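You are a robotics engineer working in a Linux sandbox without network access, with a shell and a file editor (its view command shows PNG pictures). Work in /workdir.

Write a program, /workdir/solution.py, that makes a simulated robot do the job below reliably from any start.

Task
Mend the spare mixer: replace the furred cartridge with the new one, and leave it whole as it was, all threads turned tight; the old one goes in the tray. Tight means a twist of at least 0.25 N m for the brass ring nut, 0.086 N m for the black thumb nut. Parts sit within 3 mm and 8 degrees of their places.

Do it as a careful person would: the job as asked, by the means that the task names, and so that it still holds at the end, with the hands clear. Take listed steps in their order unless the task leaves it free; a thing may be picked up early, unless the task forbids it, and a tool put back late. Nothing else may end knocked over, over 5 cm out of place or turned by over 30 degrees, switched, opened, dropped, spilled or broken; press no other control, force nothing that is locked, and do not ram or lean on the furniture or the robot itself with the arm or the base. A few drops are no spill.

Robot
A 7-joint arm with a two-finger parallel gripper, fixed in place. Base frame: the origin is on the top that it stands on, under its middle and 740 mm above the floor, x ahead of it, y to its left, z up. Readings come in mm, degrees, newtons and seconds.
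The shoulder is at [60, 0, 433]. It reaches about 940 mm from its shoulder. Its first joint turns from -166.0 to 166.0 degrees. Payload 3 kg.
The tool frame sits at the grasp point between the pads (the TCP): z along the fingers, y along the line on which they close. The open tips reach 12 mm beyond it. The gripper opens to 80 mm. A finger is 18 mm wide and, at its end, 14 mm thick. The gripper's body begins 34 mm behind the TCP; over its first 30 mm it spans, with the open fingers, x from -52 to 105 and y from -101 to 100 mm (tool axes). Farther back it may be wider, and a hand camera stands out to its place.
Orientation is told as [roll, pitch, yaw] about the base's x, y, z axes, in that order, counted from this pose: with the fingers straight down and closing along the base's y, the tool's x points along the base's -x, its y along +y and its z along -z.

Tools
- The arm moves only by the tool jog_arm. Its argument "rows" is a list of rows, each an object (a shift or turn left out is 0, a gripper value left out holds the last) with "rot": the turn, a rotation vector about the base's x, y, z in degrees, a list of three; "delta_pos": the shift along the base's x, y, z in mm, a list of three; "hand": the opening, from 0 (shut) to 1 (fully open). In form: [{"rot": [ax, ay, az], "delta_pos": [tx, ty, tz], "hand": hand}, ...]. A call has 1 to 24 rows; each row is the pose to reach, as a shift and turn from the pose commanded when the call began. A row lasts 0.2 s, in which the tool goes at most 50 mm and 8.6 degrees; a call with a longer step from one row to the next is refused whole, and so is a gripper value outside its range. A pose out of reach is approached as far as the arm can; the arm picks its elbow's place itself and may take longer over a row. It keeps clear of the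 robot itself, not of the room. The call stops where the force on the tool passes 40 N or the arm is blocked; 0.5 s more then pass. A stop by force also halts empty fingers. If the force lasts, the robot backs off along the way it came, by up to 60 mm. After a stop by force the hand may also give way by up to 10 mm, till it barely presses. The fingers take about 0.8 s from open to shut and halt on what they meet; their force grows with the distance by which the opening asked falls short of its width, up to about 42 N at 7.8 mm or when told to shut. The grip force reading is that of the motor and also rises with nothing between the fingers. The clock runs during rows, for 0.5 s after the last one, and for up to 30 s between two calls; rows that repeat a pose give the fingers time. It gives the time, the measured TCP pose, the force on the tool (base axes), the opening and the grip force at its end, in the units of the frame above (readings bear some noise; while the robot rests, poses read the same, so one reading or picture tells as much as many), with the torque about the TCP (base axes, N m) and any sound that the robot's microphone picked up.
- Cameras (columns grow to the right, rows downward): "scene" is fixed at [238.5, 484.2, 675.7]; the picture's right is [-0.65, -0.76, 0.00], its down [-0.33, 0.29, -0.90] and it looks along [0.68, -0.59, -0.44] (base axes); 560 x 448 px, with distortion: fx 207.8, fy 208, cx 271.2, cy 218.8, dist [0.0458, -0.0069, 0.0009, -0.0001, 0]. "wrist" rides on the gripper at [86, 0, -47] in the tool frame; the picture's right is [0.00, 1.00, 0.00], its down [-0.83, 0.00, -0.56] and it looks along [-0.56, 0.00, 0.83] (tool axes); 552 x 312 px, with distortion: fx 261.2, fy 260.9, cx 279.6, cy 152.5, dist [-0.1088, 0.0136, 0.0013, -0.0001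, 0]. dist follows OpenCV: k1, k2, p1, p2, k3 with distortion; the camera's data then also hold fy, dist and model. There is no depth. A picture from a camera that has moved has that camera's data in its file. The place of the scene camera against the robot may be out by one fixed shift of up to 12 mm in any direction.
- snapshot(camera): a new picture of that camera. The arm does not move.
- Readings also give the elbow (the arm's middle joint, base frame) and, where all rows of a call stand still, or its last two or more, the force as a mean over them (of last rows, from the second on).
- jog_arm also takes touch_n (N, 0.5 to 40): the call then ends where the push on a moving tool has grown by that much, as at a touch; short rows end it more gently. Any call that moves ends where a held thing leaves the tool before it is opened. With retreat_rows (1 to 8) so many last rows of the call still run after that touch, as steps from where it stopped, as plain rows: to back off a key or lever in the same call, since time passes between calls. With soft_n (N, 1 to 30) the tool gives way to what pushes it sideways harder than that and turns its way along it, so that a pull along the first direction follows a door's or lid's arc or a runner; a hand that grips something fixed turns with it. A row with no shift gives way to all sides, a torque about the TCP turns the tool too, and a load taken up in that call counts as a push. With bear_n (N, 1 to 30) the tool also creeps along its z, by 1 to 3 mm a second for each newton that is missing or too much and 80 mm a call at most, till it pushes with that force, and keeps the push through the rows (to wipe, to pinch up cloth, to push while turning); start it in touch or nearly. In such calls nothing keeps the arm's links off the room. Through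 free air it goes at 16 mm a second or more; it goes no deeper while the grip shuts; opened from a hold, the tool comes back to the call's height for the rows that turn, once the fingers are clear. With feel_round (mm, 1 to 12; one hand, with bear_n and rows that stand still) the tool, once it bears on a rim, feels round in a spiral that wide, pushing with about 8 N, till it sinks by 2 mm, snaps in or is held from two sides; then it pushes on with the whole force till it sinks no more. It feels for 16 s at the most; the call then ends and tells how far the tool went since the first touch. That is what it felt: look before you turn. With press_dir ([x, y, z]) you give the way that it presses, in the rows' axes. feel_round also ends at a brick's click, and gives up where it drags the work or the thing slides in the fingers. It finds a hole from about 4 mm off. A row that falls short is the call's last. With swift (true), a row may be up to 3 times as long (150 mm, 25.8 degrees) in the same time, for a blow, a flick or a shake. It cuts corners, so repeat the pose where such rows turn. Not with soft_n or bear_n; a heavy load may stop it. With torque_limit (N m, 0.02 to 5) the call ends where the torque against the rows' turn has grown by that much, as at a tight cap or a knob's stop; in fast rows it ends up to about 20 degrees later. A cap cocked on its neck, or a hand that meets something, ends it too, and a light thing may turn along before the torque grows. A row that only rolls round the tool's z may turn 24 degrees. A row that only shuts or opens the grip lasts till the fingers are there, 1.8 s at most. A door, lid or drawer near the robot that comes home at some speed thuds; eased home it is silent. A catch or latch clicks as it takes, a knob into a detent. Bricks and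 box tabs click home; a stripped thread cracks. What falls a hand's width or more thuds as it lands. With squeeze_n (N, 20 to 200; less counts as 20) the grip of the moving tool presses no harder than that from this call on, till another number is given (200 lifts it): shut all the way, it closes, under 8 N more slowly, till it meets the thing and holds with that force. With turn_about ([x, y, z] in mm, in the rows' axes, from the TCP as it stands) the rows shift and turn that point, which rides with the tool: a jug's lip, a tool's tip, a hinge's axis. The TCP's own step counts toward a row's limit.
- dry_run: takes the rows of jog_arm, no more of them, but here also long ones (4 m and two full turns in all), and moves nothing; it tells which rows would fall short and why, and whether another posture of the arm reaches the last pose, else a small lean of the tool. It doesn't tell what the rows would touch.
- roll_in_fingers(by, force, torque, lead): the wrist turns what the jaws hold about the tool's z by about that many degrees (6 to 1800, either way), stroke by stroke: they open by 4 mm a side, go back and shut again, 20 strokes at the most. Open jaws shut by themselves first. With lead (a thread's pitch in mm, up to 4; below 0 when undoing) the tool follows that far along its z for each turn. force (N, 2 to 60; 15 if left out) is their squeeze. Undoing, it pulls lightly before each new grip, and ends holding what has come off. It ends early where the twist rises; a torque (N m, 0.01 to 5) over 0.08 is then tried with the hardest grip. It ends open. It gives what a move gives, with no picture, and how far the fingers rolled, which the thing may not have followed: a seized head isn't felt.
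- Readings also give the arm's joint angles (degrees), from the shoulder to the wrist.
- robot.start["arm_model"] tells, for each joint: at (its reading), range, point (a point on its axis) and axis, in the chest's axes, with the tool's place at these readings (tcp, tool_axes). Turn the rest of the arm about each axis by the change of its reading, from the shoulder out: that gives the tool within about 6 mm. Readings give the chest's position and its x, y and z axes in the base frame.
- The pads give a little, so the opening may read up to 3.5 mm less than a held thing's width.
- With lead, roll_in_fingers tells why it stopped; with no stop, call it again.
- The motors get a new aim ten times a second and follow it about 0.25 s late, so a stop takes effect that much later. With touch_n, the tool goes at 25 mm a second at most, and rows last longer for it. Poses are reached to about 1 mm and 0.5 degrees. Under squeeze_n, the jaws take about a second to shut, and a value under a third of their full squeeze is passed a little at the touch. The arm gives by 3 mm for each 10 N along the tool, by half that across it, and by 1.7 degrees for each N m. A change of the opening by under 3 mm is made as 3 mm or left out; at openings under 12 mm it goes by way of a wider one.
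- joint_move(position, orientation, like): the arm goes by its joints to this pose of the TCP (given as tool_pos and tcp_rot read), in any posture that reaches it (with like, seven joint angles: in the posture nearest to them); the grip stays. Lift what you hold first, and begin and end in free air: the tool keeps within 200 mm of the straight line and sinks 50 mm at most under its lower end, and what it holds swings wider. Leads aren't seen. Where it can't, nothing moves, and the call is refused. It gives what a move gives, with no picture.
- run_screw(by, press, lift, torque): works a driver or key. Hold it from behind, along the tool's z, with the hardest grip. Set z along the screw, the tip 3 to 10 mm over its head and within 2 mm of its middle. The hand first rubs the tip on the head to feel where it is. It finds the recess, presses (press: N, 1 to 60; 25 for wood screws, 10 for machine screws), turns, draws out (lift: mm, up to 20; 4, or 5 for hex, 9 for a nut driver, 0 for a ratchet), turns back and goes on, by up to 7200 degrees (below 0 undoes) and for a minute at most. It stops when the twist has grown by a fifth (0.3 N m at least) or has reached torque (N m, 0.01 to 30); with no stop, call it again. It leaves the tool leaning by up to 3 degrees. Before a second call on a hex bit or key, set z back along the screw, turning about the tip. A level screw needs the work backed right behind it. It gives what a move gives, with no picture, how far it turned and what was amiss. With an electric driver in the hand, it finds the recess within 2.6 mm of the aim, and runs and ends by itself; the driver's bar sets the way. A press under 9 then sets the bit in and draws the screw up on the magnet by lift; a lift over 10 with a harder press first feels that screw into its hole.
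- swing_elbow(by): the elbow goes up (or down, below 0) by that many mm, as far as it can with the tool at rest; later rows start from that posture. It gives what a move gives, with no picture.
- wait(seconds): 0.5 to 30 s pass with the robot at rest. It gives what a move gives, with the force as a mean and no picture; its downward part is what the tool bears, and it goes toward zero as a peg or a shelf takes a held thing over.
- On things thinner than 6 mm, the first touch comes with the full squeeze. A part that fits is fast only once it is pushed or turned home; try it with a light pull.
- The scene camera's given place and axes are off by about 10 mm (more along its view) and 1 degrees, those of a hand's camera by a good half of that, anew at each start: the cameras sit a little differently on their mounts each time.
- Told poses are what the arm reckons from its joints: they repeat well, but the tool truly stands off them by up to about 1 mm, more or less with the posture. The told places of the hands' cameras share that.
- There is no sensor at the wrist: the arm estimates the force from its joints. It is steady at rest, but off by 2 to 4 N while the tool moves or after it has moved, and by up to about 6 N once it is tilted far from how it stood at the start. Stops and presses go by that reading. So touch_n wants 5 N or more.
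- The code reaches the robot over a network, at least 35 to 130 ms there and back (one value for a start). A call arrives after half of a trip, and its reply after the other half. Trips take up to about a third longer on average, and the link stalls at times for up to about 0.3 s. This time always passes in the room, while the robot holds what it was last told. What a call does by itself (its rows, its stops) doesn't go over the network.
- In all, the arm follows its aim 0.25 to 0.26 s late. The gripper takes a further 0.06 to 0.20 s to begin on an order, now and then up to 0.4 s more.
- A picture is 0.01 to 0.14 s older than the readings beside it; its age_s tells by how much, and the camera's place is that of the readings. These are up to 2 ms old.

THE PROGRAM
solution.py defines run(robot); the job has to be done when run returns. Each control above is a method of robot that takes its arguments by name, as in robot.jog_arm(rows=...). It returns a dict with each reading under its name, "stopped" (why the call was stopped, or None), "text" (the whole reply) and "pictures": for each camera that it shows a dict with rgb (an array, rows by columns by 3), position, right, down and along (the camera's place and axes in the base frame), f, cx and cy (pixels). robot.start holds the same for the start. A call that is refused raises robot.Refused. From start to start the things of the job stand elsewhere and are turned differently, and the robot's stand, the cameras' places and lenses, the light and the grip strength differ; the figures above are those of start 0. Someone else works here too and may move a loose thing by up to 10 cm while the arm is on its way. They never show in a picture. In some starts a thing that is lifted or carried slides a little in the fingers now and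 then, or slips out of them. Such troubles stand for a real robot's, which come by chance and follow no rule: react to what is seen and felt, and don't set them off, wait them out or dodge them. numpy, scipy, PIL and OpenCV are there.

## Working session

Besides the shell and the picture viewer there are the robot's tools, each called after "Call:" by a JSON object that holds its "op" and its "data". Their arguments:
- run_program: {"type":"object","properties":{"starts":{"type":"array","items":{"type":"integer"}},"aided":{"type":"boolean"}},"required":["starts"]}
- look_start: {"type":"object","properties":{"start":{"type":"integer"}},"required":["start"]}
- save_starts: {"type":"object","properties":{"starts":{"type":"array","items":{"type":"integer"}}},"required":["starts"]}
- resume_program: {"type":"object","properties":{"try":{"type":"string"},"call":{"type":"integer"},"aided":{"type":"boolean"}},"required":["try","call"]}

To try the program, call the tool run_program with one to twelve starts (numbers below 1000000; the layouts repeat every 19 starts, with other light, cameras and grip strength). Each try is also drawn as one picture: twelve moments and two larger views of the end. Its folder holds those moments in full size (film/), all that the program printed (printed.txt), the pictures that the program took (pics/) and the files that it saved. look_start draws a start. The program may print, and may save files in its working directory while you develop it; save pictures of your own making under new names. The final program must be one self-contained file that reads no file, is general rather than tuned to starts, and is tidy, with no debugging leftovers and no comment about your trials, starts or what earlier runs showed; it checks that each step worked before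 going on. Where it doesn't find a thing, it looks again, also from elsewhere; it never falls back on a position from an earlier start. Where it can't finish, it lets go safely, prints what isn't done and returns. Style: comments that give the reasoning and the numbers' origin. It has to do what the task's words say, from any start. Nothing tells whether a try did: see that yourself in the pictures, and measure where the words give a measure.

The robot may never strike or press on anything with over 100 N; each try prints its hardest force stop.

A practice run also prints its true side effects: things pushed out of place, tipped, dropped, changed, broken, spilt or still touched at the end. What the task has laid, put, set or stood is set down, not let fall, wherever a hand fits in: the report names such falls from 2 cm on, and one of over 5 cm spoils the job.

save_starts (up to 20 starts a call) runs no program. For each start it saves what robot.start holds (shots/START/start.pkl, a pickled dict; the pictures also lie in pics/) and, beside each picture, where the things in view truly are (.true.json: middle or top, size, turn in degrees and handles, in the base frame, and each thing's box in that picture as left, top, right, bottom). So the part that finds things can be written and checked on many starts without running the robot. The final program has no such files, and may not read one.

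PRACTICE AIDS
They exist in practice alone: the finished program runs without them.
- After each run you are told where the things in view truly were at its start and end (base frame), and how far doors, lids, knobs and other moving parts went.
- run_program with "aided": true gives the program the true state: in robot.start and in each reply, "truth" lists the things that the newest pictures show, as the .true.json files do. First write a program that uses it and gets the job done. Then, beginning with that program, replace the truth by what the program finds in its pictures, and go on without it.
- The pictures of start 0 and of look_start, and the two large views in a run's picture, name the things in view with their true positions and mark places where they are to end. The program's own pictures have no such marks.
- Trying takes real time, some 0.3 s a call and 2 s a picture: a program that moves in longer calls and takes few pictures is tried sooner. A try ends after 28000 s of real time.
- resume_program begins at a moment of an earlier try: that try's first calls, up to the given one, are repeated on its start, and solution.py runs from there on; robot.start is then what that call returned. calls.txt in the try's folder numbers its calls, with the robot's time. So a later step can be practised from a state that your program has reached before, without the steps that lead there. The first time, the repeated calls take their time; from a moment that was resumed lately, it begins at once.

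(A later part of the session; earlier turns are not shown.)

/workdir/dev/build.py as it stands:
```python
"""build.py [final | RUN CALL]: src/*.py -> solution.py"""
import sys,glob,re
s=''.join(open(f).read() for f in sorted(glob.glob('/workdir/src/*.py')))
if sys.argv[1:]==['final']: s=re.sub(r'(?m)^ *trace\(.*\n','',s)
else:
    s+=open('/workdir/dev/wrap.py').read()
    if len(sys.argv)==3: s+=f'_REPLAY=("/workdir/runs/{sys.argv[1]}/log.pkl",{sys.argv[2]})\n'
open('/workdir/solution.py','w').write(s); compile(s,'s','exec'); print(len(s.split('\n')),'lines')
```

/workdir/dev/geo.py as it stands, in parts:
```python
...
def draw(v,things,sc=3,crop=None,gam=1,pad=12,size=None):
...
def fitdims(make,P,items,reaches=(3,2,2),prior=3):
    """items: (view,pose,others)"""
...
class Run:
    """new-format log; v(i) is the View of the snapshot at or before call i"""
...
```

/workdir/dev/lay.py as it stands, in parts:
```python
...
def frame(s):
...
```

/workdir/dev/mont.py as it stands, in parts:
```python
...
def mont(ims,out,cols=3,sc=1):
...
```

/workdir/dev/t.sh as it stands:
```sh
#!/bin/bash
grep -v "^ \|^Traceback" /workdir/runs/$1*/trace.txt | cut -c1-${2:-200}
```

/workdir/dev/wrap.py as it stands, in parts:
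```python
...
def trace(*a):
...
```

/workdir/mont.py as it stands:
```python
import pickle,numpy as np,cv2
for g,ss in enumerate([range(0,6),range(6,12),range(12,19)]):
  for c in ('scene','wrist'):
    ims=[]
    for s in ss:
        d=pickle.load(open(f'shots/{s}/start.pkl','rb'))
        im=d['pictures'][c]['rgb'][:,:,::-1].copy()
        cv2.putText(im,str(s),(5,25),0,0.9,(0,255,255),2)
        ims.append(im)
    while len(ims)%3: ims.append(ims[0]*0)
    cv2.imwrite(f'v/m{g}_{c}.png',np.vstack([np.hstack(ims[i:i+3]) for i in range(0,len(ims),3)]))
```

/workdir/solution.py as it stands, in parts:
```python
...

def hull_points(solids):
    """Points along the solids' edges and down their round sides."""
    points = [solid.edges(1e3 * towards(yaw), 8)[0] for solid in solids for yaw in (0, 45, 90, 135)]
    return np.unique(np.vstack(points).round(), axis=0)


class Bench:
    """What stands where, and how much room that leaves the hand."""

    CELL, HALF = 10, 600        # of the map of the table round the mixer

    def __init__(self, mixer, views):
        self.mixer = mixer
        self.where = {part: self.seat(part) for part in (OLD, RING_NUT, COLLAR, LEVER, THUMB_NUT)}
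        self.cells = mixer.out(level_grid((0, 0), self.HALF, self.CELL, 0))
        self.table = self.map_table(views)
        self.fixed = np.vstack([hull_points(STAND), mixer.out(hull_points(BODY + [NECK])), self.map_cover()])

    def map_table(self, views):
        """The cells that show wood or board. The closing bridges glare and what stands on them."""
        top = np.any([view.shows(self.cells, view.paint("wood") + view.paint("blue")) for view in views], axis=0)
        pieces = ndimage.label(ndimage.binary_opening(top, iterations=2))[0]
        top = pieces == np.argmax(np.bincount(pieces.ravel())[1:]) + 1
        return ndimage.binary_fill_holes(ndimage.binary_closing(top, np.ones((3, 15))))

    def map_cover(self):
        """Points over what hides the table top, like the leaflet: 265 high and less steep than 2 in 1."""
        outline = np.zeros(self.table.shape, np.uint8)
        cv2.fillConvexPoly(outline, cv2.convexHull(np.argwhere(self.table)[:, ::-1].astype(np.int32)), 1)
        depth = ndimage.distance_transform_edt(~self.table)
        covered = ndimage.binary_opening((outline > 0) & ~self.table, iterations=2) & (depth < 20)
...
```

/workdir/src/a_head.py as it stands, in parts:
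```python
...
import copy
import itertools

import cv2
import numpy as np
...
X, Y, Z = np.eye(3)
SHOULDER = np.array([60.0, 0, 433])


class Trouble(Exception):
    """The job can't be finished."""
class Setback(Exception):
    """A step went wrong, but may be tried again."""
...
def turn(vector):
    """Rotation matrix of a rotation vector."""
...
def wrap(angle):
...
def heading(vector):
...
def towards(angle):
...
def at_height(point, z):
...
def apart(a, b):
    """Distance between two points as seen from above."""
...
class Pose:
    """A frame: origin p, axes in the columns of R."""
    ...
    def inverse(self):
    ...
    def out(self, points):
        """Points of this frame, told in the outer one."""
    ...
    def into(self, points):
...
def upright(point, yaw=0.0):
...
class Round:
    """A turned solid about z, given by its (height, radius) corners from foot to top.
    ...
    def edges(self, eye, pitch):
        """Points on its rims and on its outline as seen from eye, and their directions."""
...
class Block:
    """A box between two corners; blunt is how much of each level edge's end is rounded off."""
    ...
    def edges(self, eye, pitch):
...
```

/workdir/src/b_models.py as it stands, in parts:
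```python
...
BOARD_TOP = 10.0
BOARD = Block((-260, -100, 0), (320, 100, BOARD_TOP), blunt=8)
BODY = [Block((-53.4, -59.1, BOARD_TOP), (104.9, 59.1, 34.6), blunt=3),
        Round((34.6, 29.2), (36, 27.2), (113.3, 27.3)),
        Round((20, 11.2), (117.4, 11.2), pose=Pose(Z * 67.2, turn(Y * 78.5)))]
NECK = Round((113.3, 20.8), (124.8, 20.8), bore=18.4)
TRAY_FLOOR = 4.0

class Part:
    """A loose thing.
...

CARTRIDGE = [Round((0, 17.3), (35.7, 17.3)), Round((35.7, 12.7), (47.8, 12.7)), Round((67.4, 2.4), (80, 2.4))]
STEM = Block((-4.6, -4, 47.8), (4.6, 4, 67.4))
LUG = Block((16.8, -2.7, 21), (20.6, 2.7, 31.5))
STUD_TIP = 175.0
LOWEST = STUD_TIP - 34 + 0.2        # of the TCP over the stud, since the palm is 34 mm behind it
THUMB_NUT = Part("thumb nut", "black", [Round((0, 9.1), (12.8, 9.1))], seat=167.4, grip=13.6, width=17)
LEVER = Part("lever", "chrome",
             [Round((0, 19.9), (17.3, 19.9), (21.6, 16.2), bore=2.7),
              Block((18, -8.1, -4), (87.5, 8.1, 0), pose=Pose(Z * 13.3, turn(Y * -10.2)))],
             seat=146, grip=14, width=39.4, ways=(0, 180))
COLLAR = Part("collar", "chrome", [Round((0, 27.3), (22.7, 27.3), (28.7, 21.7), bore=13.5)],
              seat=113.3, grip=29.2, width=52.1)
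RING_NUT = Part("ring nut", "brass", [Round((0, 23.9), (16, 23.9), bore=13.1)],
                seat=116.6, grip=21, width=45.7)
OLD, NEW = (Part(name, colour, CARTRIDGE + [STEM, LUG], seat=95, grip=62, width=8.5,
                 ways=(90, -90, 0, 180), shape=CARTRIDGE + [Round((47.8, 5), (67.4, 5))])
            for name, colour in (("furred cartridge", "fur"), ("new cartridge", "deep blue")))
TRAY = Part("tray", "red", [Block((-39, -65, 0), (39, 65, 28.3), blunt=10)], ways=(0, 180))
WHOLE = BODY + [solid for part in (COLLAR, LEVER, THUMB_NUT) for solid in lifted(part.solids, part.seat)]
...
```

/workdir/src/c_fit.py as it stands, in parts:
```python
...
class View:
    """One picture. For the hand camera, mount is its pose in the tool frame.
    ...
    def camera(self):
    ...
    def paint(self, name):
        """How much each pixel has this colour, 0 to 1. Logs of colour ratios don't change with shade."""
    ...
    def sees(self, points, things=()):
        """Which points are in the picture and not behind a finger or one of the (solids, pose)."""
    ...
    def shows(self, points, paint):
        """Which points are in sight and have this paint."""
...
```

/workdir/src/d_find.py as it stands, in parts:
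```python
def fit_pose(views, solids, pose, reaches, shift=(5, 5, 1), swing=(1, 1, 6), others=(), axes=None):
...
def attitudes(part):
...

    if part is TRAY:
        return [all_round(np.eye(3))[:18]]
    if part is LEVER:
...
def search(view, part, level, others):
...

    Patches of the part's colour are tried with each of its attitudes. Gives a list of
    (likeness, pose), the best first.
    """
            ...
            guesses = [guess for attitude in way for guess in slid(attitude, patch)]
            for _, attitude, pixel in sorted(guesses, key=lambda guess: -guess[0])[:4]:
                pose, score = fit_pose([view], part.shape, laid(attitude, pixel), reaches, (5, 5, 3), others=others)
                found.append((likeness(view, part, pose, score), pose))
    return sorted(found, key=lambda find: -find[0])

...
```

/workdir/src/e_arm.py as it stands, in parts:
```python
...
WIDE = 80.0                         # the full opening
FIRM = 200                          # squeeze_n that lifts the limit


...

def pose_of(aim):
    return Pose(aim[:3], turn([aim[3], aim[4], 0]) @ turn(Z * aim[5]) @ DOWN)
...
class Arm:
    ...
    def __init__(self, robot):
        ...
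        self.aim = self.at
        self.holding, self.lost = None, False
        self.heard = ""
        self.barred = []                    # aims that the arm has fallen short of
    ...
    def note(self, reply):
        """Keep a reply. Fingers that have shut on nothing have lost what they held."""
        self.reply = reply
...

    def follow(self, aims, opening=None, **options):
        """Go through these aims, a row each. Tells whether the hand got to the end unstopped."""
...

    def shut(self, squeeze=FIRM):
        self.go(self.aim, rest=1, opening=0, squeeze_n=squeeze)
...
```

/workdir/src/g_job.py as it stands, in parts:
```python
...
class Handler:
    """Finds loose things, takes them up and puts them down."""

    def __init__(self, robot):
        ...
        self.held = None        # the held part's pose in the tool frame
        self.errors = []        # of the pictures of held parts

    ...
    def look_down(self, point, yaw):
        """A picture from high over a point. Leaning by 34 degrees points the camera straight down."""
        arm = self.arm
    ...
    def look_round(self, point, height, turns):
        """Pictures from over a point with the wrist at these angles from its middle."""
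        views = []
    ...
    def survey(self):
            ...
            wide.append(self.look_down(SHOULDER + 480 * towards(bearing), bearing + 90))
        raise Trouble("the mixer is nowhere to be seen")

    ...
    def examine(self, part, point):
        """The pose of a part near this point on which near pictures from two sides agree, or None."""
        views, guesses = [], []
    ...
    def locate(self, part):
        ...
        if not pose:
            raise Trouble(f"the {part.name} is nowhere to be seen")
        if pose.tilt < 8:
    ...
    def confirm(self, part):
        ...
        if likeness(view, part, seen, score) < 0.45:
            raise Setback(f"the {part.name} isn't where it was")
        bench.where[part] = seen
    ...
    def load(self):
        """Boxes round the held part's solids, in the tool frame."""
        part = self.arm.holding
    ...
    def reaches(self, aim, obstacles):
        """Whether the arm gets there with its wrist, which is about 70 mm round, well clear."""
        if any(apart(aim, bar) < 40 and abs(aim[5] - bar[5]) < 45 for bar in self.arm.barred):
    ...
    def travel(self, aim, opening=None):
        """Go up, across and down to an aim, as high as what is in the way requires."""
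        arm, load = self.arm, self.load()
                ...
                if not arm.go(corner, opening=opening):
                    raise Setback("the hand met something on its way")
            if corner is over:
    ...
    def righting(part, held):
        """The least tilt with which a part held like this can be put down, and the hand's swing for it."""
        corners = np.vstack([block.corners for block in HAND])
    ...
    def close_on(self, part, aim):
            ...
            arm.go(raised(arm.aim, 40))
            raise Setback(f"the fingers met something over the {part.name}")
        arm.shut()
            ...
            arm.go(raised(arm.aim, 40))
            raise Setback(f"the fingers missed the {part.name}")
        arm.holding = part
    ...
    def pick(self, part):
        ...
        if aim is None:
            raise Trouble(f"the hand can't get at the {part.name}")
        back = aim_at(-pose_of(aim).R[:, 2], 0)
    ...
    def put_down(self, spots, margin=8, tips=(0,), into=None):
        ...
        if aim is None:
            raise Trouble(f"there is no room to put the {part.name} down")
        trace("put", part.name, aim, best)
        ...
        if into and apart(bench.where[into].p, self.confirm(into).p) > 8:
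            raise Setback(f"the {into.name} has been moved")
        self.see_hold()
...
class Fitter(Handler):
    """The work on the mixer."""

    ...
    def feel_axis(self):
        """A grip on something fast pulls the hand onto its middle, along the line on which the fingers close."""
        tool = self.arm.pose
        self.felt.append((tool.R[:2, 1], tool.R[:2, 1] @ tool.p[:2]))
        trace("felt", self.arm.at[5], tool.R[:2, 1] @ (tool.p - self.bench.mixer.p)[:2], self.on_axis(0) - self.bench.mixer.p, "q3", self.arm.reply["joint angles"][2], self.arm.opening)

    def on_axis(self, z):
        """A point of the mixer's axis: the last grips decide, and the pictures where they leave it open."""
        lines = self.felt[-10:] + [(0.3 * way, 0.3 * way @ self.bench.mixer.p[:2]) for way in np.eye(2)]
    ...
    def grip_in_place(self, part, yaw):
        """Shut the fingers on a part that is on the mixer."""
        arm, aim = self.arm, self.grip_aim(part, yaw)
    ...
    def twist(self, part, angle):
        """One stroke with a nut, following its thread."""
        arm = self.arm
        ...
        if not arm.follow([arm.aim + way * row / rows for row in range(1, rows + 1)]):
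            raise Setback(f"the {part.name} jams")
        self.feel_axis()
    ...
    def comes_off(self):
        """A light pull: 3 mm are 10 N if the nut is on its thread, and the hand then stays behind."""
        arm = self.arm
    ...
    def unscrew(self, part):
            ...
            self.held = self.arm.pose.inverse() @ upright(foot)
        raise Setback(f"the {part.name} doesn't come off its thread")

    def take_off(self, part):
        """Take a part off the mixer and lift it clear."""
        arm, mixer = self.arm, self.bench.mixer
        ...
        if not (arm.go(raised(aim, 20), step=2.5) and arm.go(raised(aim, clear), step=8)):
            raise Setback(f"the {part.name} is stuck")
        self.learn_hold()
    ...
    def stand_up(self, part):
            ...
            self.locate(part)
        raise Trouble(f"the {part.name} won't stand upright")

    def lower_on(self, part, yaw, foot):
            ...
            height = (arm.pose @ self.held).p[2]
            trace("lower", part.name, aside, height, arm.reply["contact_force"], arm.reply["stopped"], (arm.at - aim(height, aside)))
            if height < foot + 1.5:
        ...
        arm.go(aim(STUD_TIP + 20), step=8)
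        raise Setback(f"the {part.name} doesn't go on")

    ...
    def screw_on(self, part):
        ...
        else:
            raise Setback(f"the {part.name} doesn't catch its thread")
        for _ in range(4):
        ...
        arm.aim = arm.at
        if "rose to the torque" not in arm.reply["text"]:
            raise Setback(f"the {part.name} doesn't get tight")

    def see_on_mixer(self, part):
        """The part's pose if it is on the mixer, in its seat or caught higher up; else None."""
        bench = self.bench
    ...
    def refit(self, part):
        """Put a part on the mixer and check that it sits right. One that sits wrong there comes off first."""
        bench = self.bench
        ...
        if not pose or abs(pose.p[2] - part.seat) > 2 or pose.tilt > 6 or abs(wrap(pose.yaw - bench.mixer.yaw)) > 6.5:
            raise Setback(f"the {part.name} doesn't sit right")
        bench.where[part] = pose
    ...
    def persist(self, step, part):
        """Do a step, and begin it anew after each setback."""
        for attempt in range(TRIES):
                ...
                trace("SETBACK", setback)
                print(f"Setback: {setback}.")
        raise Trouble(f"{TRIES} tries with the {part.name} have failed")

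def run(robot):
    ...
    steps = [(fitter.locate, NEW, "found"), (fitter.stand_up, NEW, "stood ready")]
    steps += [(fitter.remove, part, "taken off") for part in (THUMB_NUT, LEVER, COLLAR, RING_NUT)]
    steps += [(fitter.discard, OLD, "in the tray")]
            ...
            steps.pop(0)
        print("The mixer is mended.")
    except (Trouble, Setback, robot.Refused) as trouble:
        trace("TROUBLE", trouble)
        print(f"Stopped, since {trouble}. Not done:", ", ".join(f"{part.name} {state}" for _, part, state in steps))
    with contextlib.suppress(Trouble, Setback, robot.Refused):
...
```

View /workdir/v/a.png

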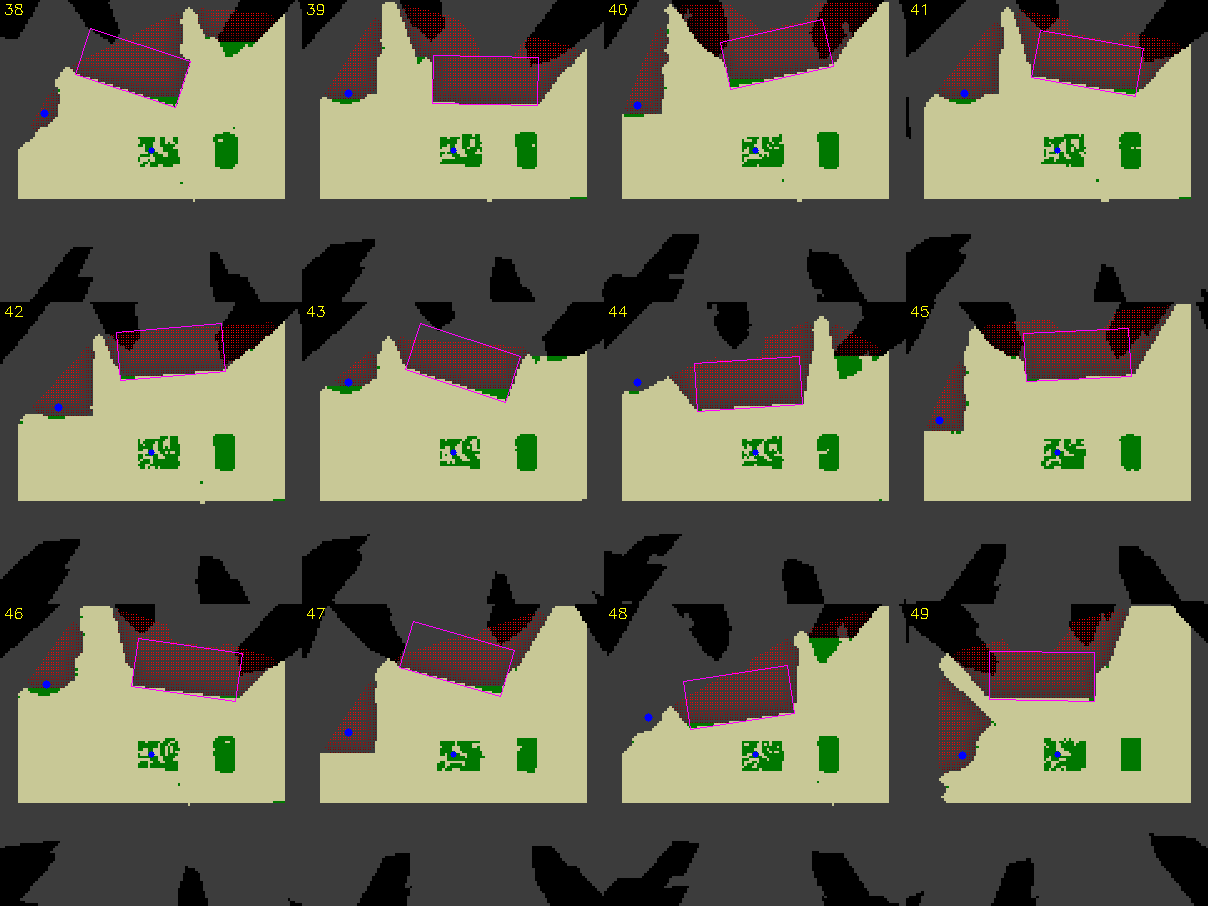

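```bash
cd /workdir && cat > dev/h5.py <<'E'
exec(open('/workdir/dev/geo.py').read())
import re
P={p.name:p for p in (THUMB_NUT,LEVER,COLLAR,RING_NUT,OLD,NEW)}
H={'thumb nut':(0,0,6.8),'lever':(33.5,0,15),'collar':(0,0,14.2),'ring nut':(0,0,8),'furred cartridge':(1.6,0,40),'new cartridge':(1.6,0,40)}
for d in sorted(glob.glob('/workdir/runs/'+sys.argv[1])):
    R=Run(d.split('/')[-1]); out=[]
    for l in open(d+'/trace.txt'):
        m=re.match(r'(\d+) \S+ hold ([a-z ]+) (0\.\d+)',l)
        if not m: continue
        v=R.v(int(m[1])); part=P[m[2]]; t=[t for n,t in v.T.items() if m[2] in n]
        if not t or v.tool.tilt<170 or not re.search(sys.argv[2],m[2]): continue
        t=t[0]; T=upright(t['centre'],t['yaw'])@Pose(-np.array(H[m[2]])); q=v.tool.into(T.p)
        yaw=v.tool.yaw+90*round(wrap(t['yaw']-v.tool.yaw)/90); res=[]
        for sp,sw in (((.02,.3,2),(.02,.02,.5)),((2,.3,2),(.02,2,.5))):
            F=[fit_pose([v],part.solids,upright(v.tool.out([0,0,part.grip+s]),yaw),(6,4,2,2),sp,sw,axes=v.tool.R) for s in range(-3,16,3)]
            p,sc=max(F,key=lambda f:f[1]); h=v.tool.inverse()@p; mid=h.out(part.middle)
            res.append(f'{sc:.2f} x{mid[0]:+.1f} z{mid[2]+part.middle[2]-q[2]:+.1f} p{np.degrees(h.R[0,2]):+.0f}')
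        print(d[-2:],m[1],m[2][:4],f'true x{q[0]:+.1f} s{q[2]-part.grip:+.0f} t{t["tilt"]} |',' | '.join(res))
E
python dev/h5.py '015_start4[237]' 'thumb|ring|collar|lever' | awk '{print}' | head -48; python dev/h5.py '015_start4[3]' 'cart' | head -16
```

```text
42 120 thum true x-0.4 s+0 t0 | 0.73 x+0.0 z-0.7 p+0 | 0.74 x+0.6 z-1.2 p+2
42 150 thum true x+0.0 s-2 t0 | 0.74 x-0.0 z-0.5 p+0 | 0.76 x-0.2 z-0.6 p+1
42 153 thum true x+0.5 s-2 t0 | 0.91 x+0.0 z-0.6 p+0 | 0.93 x+0.3 z-0.9 p+2
42 172 leve true x-0.1 s+1 t3 | 0.93 x+0.0 z-2.7 p+0 | 0.90 x-0.6 z-2.2 p+0
42 175 leve true x-0.3 s+1 t3 | 0.93 x+0.0 z-2.5 p+0 | 0.83 x-0.6 z-1.6 p-2
42 178 leve true x-0.1 s+1 t3 | 0.89 x-0.0 z-2.6 p-0 | 0.91 x-0.5 z-1.9 p-1
42 197 coll true x+0.9 s-0 t0 | 0.92 x+0.0 z-0.8 p+0 | 0.96 x+0.4 z-1.3 p+1
42 200 coll true x+1.2 s+0 t0 | 0.95 x+0.0 z-0.9 p+0 | 0.98 x+0.7 z-1.5 p+0
42 222 ring true x-0.7 s+3 t0 | 0.63 x+0.0 z-0.7 p-0 | 0.73 x-0.0 z-0.4 p+1
42 252 ring true x+0.8 s-0 t0 | 0.75 x-0.0 z-1.5 p-0 | 0.85 x+0.6 z-1.4 p+1
42 256 ring true x+1.0 s-1 t0 | 0.75 x+0.0 z-0.7 p+0 | 0.89 x+0.6 z-0.7 p+1
42 469 ring true x-0.1 s+1 t2 | 0.78 x+0.0 z-0.4 p+0 | 0.92 x+0.0 z+0.1 p+3
42 523 coll true x+0.5 s-0 t0 | 0.93 x-0.1 z-0.5 p-0 | 0.97 x+0.4 z-1.1 p+0
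42 552 leve true x-0.6 s-0 t0 | 0.79 x-0.1 z-0.8 p-0 | 0.94 x-1.1 z-0.6 p+1
42 582 thum true x+0.9 s-0 t0 | 0.84 x+0.0 z-1.0 p+0 | 0.90 x-0.1 z-1.0 p+2
43 38 thum true x-0.3 s+0 t0 | 0.62 x-0.0 z-1.2 p-0 | 0.63 x-0.9 z-0.6 p+0
43 72 thum true x-0.2 s-2 t0 | 0.73 x-0.0 z-1.4 p+0 | 0.89 x-1.4 z-0.5 p+1
43 90 leve true x-1.1 s+1 t3 | 0.79 x-0.0 z-4.4 p-0 | 0.83 x-1.3 z-3.4 p+1
43 93 leve true x-0.9 s+1 t3 | 0.71 x-0.0 z-3.5 p-0 | 0.84 x-0.8 z-3.6 p+1
43 96 leve true x-0.8 s+4 t7 | 0.80 x-0.0 z-8.2 p-0 | 0.80 x-0.5 z-7.6 p-1
43 114 coll true x-0.1 s+1 t0 | 0.97 x-0.0 z-1.8 p-0 | 0.95 x+0.7 z-1.3 p-1
43 117 coll true x-0.4 s+1 t0 | 0.96 x-0.0 z-1.3 p-0 | 0.95 x-0.2 z-1.1 p+0
43 120 coll true x-0.6 s+1 t0 | 0.96 x+0.0 z-1.4 p+0 | 0.96 x-0.1 z-1.3 p+0
43 137 ring true x+0.4 s+3 t0 | 0.63 x+0.1 z-0.4 p+0 | 0.74 x+0.4 z-0.5 p+2
43 167 ring true x-0.4 s-1 t0 | 0.72 x+0.0 z-1.7 p+0 | 0.85 x+0.7 z-1.9 p-2
43 171 ring true x-0.8 s-1 t0 | 0.70 x-0.0 z-1.6 p-0 | 0.84 x-0.7 z-1.2 p+2
47 64 thum true x+0.2 s+0 t0 | 0.63 x-0.0 z-1.2 p-0 | 0.63 x+0.4 z-1.4 p+1
47 94 thum true x-0.7 s-2 t1 | 0.67 x-0.0 z+0.3 p-0 | 0.84 x+0.2 z-0.4 p+3
47 97 thum true x+0.9 s-2 t1 | 0.53 x-0.0 z-0.6 p-0 | 0.91 x-0.3 z-0.6 p+3
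47 112 leve true x+0.0 s+1 t3 | 0.85 x-0.0 z-2.2 p-0 | 0.86 x-0.7 z-1.5 p-1
47 115 leve true x+0.7 s+2 t3 | 0.83 x-0.0 z-3.4 p-0 | 0.79 x-0.9 z-2.5 p-1
47 118 leve true x+0.6 s+3 t6 | 0.89 x-0.0 z-4.9 p-0 | 0.87 x+0.8 z-5.6 p+0
47 133 coll true x+1.1 s+1 t0 | 0.95 x+0.0 z-0.7 p+0 | 0.95 x-0.2 z-0.7 p+1
47 136 coll true x+0.8 s+1 t0 | 0.94 x+0.0 z-0.4 p+0 | 0.95 x+0.2 z-0.6 p+0
47 139 coll true x+0.6 s+4 t0 | 0.97 x+0.0 z+0.4 p+0 | 0.97 x+0.2 z+0.2 p+0
47 157 ring true x+0.3 s+3 t0 | 0.66 x+0.0 z-0.4 p+0 | 0.74 x-0.2 z-0.1 p+2
47 187 ring true x+0.0 s-1 t0 | 0.78 x+0.0 z-0.2 p+0 | 0.86 x-0.2 z+0.2 p+2
47 191 ring true x+1.8 s-0 t0 | 0.79 x+0.0 z-0.7 p+0 | 0.91 x+0.1 z-0.5 p+1
47 267 ring true x-1.4 s+0 t0 | 0.80 x-0.0 z-1.2 p-0 | 0.88 x-0.8 z-0.5 p+2
47 319 coll true x+0.4 s+5 t0 | 0.96 x+0.1 z-1.1 p+0 | 0.97 x-0.6 z-0.7 p+0
43 197 furr true x-0.3 s+0 t0 | 0.63 x+0.1 z-0.4 p+0 | 0.64 x+1.0 z-0.8 p-0
43 200 furr true x+0.3 s+0 t1 | 0.75 x+0.1 z-0.5 p+0 | 0.79 x+0.1 z-1.1 p+1
43 208 furr true x+0.1 s+9 t0 | 0.65 x-0.0 z-0.3 p-0 | 0.65 x+1.1 z-3.4 p-0
43 243 furr true x+0.3 s-0 t0 | 0.60 x+0.0 z-2.3 p+0 | 0.61 x+2.5 z-4.8 p+1
43 268 new  true x+0.4 s+0 t0 | 0.63 x+0.1 z+0.5 p+0 | 0.76 x+0.9 z-1.4 p+2
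43 294 new  true x-0.2 s+0 t1 | 0.63 x+0.1 z+0.4 p+0 | 0.71 x+1.4 z-0.5 p-0
43 297 new  true x+0.2 s+0 t0 | 0.81 x+0.1 z+0.1 p+0 | 0.85 x+1.6 z-2.4 p+2
43 300 new  true x+0.3 s+1 t0 | 0.70 x+0.0 z+0.1 p+0 | 0.79 x+0.7 z-1.7 p+2
43 322 new  true x+0.7 s+4 t0 | 0.81 x+0.0 z+0.4 p+0 | 0.78 x+1.5 z-2.1 p+2
43 360 new  true x+1.8 s+6 t2 | 0.46 x-0.2 z+2.6 p-1 | 0.67 x+2.9 z-1.1 p-1
43 385 new  true x-0.4 s-0 t0 | 0.84 x+0.0 z+0.2 p+0 | 0.83 x+1.6 z-2.4 p+2
43 406 new  true x-0.1 s+0 t1 | 0.65 x+0.0 z-0.3 p+0 | 0.66 x+1.1 z+0.2 p-2
43 409 new  true x-0.0 s+10 t0 | 0.74 x-0.1 z+0.1 p-0 | 0.78 x+0.4 z-0.3 p-0
43 412 new  true x+0.8 s+10 t1 | 0.71 x+0.0 z-0.5 p+0 | 0.73 x+0.3 z-1.5 p+1
43 433 new  true x-0.1 s-1 t0 | 0.81 x-0.1 z+0.2 p-0 | 0.80 x+0.7 z-1.6 p+2
43 458 new  true x+0.2 s-0 t1 | 0.65 x-0.0 z+0.4 p-0 | 0.70 x+1.3 z-0.1 p-2
```

```bash
cd /workdir && grep -h "confirm tray" runs/015_*/trace.txt | cut -c1-80 | head -16; dev/t.sh 015_start39 150 | grep -B3 -A3 "furred cartridge isn"; cat > dev/h6.py <<'E'
exec(open('/workdir/dev/geo.py').read())
import re
ims=[]
for s in (39,43,49):
    R=Run(f'015_start{s}'); T=open(R.dir+'/trace.txt').read()
    for i in (re.search(r'(\d+) \S+ examine tray',T)[1],re.search(r'(\d+) \S+ confirm tray',T)[1]):
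        v=R.v(int(i)); t=v.T['tray'] if 'tray' in v.T else None
        t=t or [x for x in R.L[v.i][2]['truth'] if x['name']=='tray'][0]
        ims.append(draw(v,[(TRAY.solids,upright(at_height(t.get('centre',t.get('top')),10),t['yaw']))],1.1,None,.8))
mont(ims,'/workdir/v/a.png',2)
E
python dev/h6.py
```

```text
191 270s confirm tray 0.62 0.85 [-0.45 -0.84 0.00] -0.05
226 325s confirm tray 0.43 0.86 [-0.66 1.36 0.00] -0.94
280 396s confirm tray 0.57 0.84 [0.36 -0.67 -0.00] -0.68
193 284s confirm tray 0.63 0.84 [-0.08 -0.83 0.00] -1.16
193 286s confirm tray 0.84 0.83 [-0.05 -0.00 0.01] -0.80
287 433s confirm tray 0.67 0.83 [-1.24 -0.93 0.01] -0.91
203 296s confirm tray 0.42 0.87 [-1.39 0.80 0.00] -0.61
242 349s confirm tray 0.60 0.84 [0.41 -0.31 0.00] -0.15
210 311s confirm tray 0.60 0.79 [-0.98 0.67 -0.00] 1.45
195 294s confirm tray 0.52 0.83 [-0.26 0.13 -0.00] -1.52
190 286s confirm tray 0.50 0.86 [-0.90 0.66 0.00] -1.97
217 334s confirm tray 0.48 0.80 [0.40 -0.91 -0.00] -0.05
191 287s confirm tray 0.49 0.84 [0.36 1.07 0.00] -0.46
187 275s confirm tray 0.45 0.86 [1.02 0.83 0.00] -0.34
218 316s confirm tray 0.67 0.78 [0.71 -0.68 -0.00] 0.02
249 356s examine tray 2 0.59 ([263.4 695.9 11.4] 2.35 89.93)
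249 356s pick furred cartridge [245.8 320.0 72.0 -0.00 -0.00 90.0]
253 361s confirm furred cartridge 0.44 0.83 [0.01 -0.60 0.00] 3.94
253 361s SETBACK the furred cartridge isn't where it was
257 365s sight furred cartridge ((0.64 [245.8 319.4 10.3] 0.41) (0.41 [244.2 316.1 4.30] 0.79))
257 365s examine furred cartridge 1 0.66 ([246.0 319.6 10.2] 0.63 -0.02)
260 370s sight furred cartridge ((0.62 [247.0 318.9 10.9] 0.24) (0.35 [259.7 312.9 27.1] 89.95))
```

View /workdir/v/a.png

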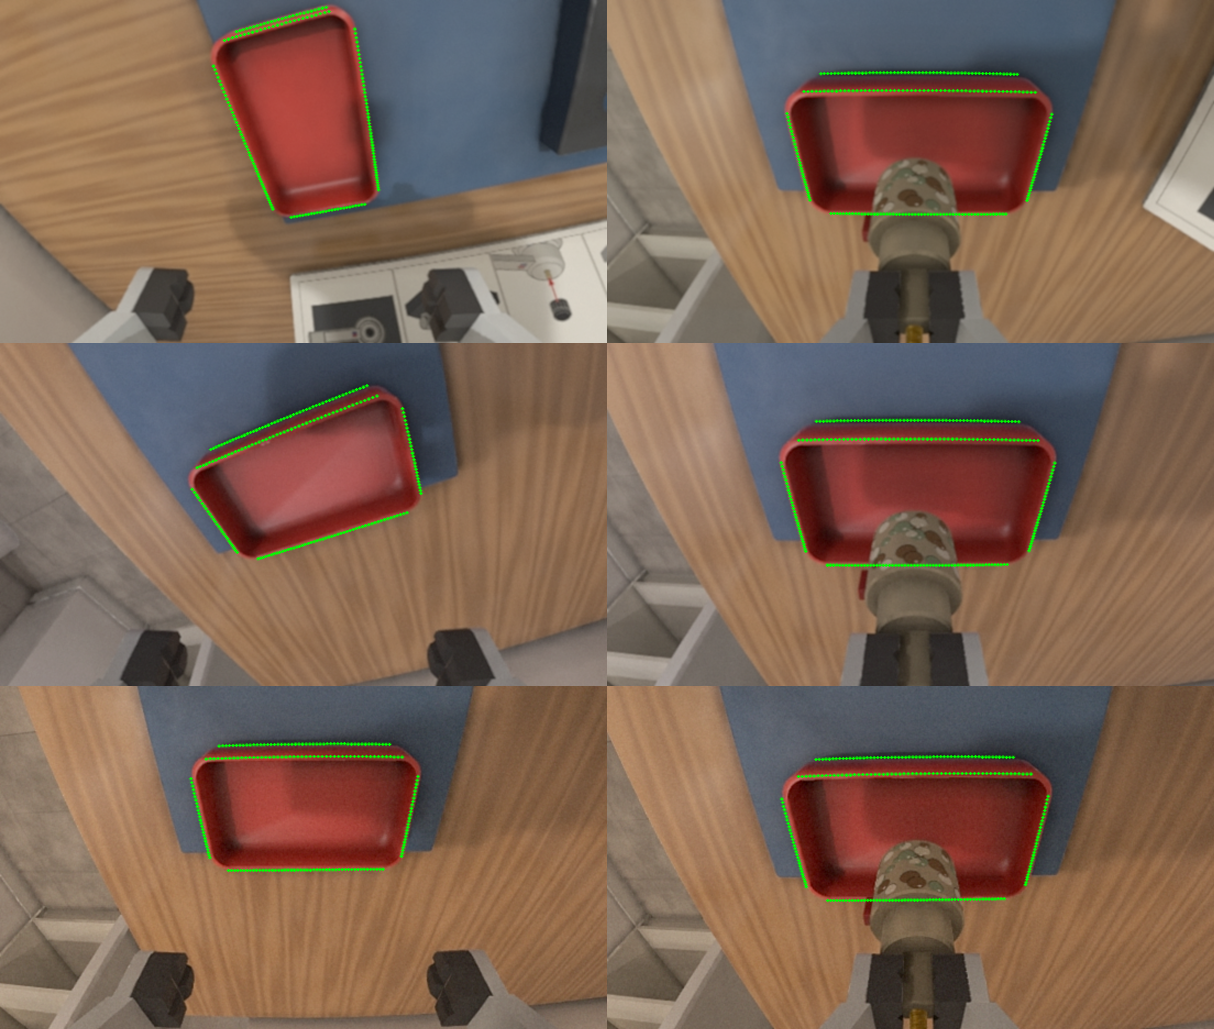

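```bash
cd /workdir && cat > dev/h7.py <<'E'
exec(open('/workdir/dev/geo.py').read())
import re
items=[]
for s in range(38,50):
    R=Run(f'015_start{s}'); T=open(R.dir+'/trace.txt').read()
    for i in re.findall(r'(\d+) \S+ (?:examine|confirm) tray',T)[:3]:
        v=R.v(int(i)); t=[x for x in R.L[v.i][2]['truth'] if x['name']=='tray']
        if t: items.append([v,upright(at_height(t[0].get('centre',t[0].get('top')),10),t[0]['yaw']),[]])
mk=lambda a,b,lo,hi:[Block((-a,-b,lo),(a,b,hi),blunt=12)]
P=dict(a=38.,b=64.,lo=3.,hi=28.)
for k in range(3):
    sc=[]
    for it in items: it[1],s=fit_pose([it[0]],mk(**P),it[1],(4,2,2),(3,3,.05),(.1,.1,4)); sc.append(s)
    P=fitdims(mk,P,items); print(np.percentile(sc,[0,10,50]).round(2))
E
python dev/h7.py
```

```text
a=38.0(0.0) b=64.2(0.0) lo=3.9(0.1) hi=27.8(0.0) score 0.78
[0.55 0.6  0.74]
a=38.0(0.0) b=64.3(0.0) lo=4.2(0.1) hi=27.7(0.0) score 0.8
[0.59 0.68 0.83]
a=38.0(0.0) b=64.4(0.0) lo=4.3(0.1) hi=27.6(0.0) score 0.81
[0.6  0.68 0.86]
```

```bash
cd /workdir && mkdir -p old && cp -r src old/src_015 && python - <<'E'
import sys; sys.path.insert(0,'/workdir/dev'); from ed import ed
ed('b',
('''class Part:''','''CARTRIDGE = ['''),'''def hull_points(solids):
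    """Points along the solids' edges and down their round sides."""
    points = [solid.edges(1e3 * towards(yaw), 6)[0] for solid in solids for yaw in (0, 45, 90, 135)]
    return np.unique(np.vstack(points).round(1), axis=0)


class Part:
    """A loose thing. Its first solid is its bulk.

    colour names its paint (see View.paint) and seat the height of its foot in the mixer.
    The fingers take it with the TCP grip above its foot and then read width. ways are
    the hand's yaws against the part in which they can. shape is what to look for, if
    not all of its solids.
    """

    def __init__(self, name, colour, solids, seat=0.0, grip=0.0, width=0.0, ways=range(0, 360, 30), shape=None):
        self.name, self.colour, self.solids = name, colour, solids
        self.seat, self.grip, self.width, self.ways = seat, grip, width, ways
        self.shape = shape or solids
        self.points, bulk = hull_points(solids), solids[0].edges(1e3 * X, 1)[0]
        self.middle = ((bulk.min(0) + bulk.max(0)) / 2).round(1)
        self.radius = bulk[:, 1].max() if self.middle[0] else bulk[:, 0].max()

    def resting(self, attitude, spot):
        """Its pose in this attitude with its middle over spot and its lowest point at spot's height."""
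        return Pose(at_height(spot - attitude @ self.middle, spot[2] - np.min(self.points @ attitude[2])),
                    attitude)


''',
'''        self.radius = bulk[:, 1].max() if self.middle[0] else bulk[:, 0].max()
''','''        self.radius = np.ptp(bulk[:, :2], axis=0).min() / 2
''',
'seat=113.3, grip=29.2, width=52.1','seat=113.3, grip=22, width=52.1',
'bore=13.5)]','bore=13.5, hollow=25)]','bore=13.1)]','bore=13.1, hollow=21)]',
'''TRAY = Part("tray", "red", [Block((-39, -65, 0), (39, 65, 28.3), blunt=10)], ways=(0, 180))''',
'''TRAY = Part("tray", "red", [Block((-38, -64.4, 4.3), (38, 64.4, 27.6), blunt=12), Block((-25, -50, 0), (25, 50, 5))])
MIXER = Part("mixer", "black", BODY + [NECK], shape=BODY)''')
ed('d','''    if part is TRAY:
        return [all_round(np.eye(3))[:18]]''','''    if part in (TRAY, MIXER):
        return [all_round(np.eye(3))]''',
'''    Patches of the part's colour are tried with each of its attitudes. Gives a list of
    (likeness, pose), the best first.''','''    Patches of the part's colour are tried with each way in which it can lie. Gives a
    list of (likeness, pose), the best first.''',
('''            for _, attitude, pixel in sorted(guesses''','''    return sorted(found'''),
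'''            fits = [fit_pose([view], part.shape, laid(attitude, pixel), reaches, (5, 5, 3), others=others)
                    for _, attitude, pixel in sorted(guesses, key=first, reverse=True)[:4]]
            found += sorted(((likeness(view, part, *fit), fit[0]) for fit in fits), key=first)[-1:]
''','''sorted(found, key=lambda find: -find[0])''','''sorted(found, key=first, reverse=True)''')
ed('a','''import itertools
''','''import itertools
import operator
''','''SHOULDER = np.array([60.0, 0, 433])
''','''SHOULDER = np.array([60.0, 0, 433])
first, second = operator.itemgetter(0), operator.itemgetter(1)
''')
ed('e','''        self.holding, self.lost = None, False
''','''        self.holding, self.width = None, 0.0    # the part in the fingers, and the opening on it
''',
('''        """Keep a reply.''','''    def follow'''),'''        """Keep a reply, and watch the fingers: slack or shut ones have lost what they held."""
        self.reply = reply
        self.heard += str(reply.get("heard", ""))
        part = self.holding
        if part and (reply["grip_force"] < 8 or self.opening < 2 or "left the tool" in reply["text"]):
            self.holding, self.aim = None, self.at
            raise Setback(f"the {part.name} has slipped out of the fingers")
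        if part and abs(self.opening - self.width) > 4:
            self.width, self.aim = self.opening, self.at
            raise Setback(f"the {part.name} has shifted in the fingers")

''',
('''    def shut(self''',None),'''    def shut(self, part):
        """Shut the fingers on a part; tells whether they read its width."""
        self.go(self.aim, rest=1, opening=0)
        self.width = self.opening
        self.holding = part if abs(self.width - part.width) < 4.5 else None
        return bool(self.holding)

    def open(self, opening):
        self.holding = None
        self.go(self.aim, opening=opening)
''','''FIRM = 200                          # squeeze_n that lifts the limit
''','',
'''def pose_of(aim):''','''def backed(aim, by):
    """An aim so far behind this one, along the fingers."""
    return aim - aim_at(pose_of(aim).R[:, 2] * by, 0)


def pose_of(aim):''')
E
cat > src/f_bench.py <<'E'


# ----------------------------------------------------------------- the bench

# Measured in pictures of the hand: its flat body, the box and the camera at its sides, the flange, the wrist.
HAND = [Block((-22, -103, -105), (22, 103, -34)), Block((-53, -25, -95), (-22, 25, -44)),
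        Block((22, -28, -100), (110, 28, -36)), Block((-46, -103, -145), (46, 103, -100)),
        Block((-60, -60, -290), (60, 60, -145))]
HAND_CORNERS = np.vstack([block.corners for block in HAND])
# The robot's own foot plate, which juts out over the table, and its first link.
STAND = [Block((-190, -110, 0), (160, 232, 100)), Round((100, 95), (500, 95), pose=Pose(SHOULDER * X))]


class Bench:
    """What stands where, and how much room that leaves the hand."""

    CELL, HALF = 10, 600        # of the map of the table

    def __init__(self, mixer, views):
        self.board = mixer      # the mixer's frame as it was found; the mixer itself stands loose
        self.where = {MIXER: mixer}
        self.where.update({part: self.seat(part) for part in (OLD, RING_NUT, COLLAR, LEVER, THUMB_NUT)})
        self.cells = mixer.out(level_grid((0, 0), self.HALF, self.CELL, 0))
        self.table = self.map_table(views)
        self.to_edge = self.CELL * ndimage.distance_transform_edt(self.table)
        self.fixed = np.vstack([hull_points(STAND), self.map_cover()])

    def map_table(self, views):
        """The cells that show wood or board. The closing bridges glare and what stands on them."""
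        top = np.any([view.shows(self.cells, view.paint("wood") + view.paint("blue")) for view in views], axis=0)
        pieces = ndimage.label(ndimage.binary_opening(top, iterations=2))[0]
        top = pieces == np.argmax(np.bincount(pieces.ravel())[1:]) + 1
        return ndimage.binary_fill_holes(ndimage.binary_closing(top, np.ones((3, 15))))

    def map_cover(self):
        """Points over what hides the table top, like the leaflet: 265 high and less steep than 2 in 1."""
        outline = np.zeros(self.table.shape, np.uint8)
        cv2.fillConvexPoly(outline, cv2.convexHull(np.argwhere(self.table)[:, ::-1].astype(np.int32)), 1)
        depth = ndimage.distance_transform_edt(~self.table)
        covered = ndimage.binary_opening((outline > 0) & ~self.table, iterations=2) & (depth < 20)
        return self.cells[covered] + np.outer(np.minimum(2 * self.CELL * depth[covered], 270), Z)

    @property
    def mixer(self):
        return self.where[MIXER]

    def seat(self, part):
        return self.mixer @ Pose(Z * part.seat)

    def note(self, part, pose):
        """Keep a thing's pose. The parts on the mixer go along with it."""
        if part is MIXER:
            shift = pose @ self.mixer.inverse()
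            self.where.update({rider: shift @ self.where[rider] for rider in filter(self.on_mixer, self.where)})
        self.where[part] = pose

    def on_mixer(self, part):
        """Whether a part is in its seat or somewhere along the stud above it."""
        foot = self.where[part].p
        return apart(foot, self.mixer.p) < 15 and OLD.seat - 5 < foot[2] < entry(part) + 2

    def in_tray(self, part):
        return self.level(self.where[part].out(part.middle)) == self.where[TRAY].p[2] + TRAY_FLOOR

    def inland(self, points):
        """How far these points are from the edge of the free table top."""
        cells = np.round((self.board.into(points)[:, :2] + self.HALF) / self.CELL).astype(int)
        column, row = np.clip(cells, 0, len(self.table) - 1).T
        return self.to_edge[row, column]

    def levels(self, points, but=None):
        """The height of what lies under these points; nan beyond the table."""
        levels = np.where(self.inland(points) > 0, 0.0, np.nan)
        tops = [(BOARD, self.board, BOARD_TOP)]
        tops += [(part.solids[0], self.where[part], top) for part, top in ((MIXER, BODY[0].high[2]), (TRAY, TRAY_FLOOR))
                 if part in self.where and part is not but]
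        for block, pose, top in tops:
            local = pose.into(points)
            levels[np.all(((local > block.low) & (local < block.high))[:, :2], 1)] = pose.p[2] + top
        return levels

    def level(self, point, but=None):
        return self.levels(np.array([point]), but)[0]

    def things(self, but=None):
        """The (solids, pose) that may hide something in a picture."""
        return [(part.solids, pose) for part, pose in self.where.items() if part is not but]

    def obstacles(self, but=None):
        return np.vstack([self.fixed] + [pose.out(part.points) for part, pose in self.where.items()
                                         if part is not but])

    def room(self, aim, obstacles, opening, load=()):
        """The least gap between the obstacles and the hand with its fingers and the blocks of its load."""
        tool = pose_of(aim)
        near = tool.into(obstacles[np.sum((obstacles - tool.out(-100 * Z)) ** 2, 1) < 230 ** 2])
        corners = tool.out(HAND_CORNERS)
        return min(np.min(corners[:, 2] - np.nan_to_num(self.levels(corners))),
                   *(block.distance(near) for block in (*HAND, *finger_solids(opening), *load)))
E
cat > src/g_hand.py <<'E'


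# ------------------------------------------------------------------ handling

GAP = 20.0          # kept to anything else on the way; a part may slide 10 mm down in the fingers
PLAY = 16.0         # by which the fingers open wider than a part
CLEAR = 215.0       # a height of the TCP at which the empty hand passes over the mixer
SURE = 0.42         # of a likeness: a thing in view gives 0.55 or more, a wrong fit about 0.3


class Handler:
    """Finds loose things, takes them up and puts them down."""

    def __init__(self, robot):
        self.robot = robot
        self.arm = Arm(robot)
        self.bench = None
        self.camera = None      # a view of the hand camera, for working out what others would show
        self.held = None        # the held part's pose in the tool frame
        self.missed = None      # the thing that wasn't where it should be

    # ---- looking

    def look_down(self, point, yaw, height=450):
        """A picture from high over a point. Leaning by 34 degrees points the camera straight down."""
        arm, outward = self.arm, towards(heading(point - SHOULDER))
        point = SHOULDER + np.clip(apart(point, SHOULDER), 350, 650) * outward
        aim = aim_at(at_height(point, height) + 45 * towards(yaw), easiest(yaw, point), 34 * towards(yaw + 90))
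        arm.go(raised(arm.aim, max(0, min(330, height) - arm.aim[2])))
        arm.go(aim, rest=1, opening=WIDE)
        return arm.look()

    def look_round(self, point, height, turns):
        """Pictures from over a point with the wrist at these angles from its middle."""
        views = []
        for angle in turns:
            self.arm.go(aim_at(at_height(point, height), easy_yaw(point) + angle), rest=1)
            self.arm.straighten()
            views.append(self.arm.look())
        return views

    def survey(self):
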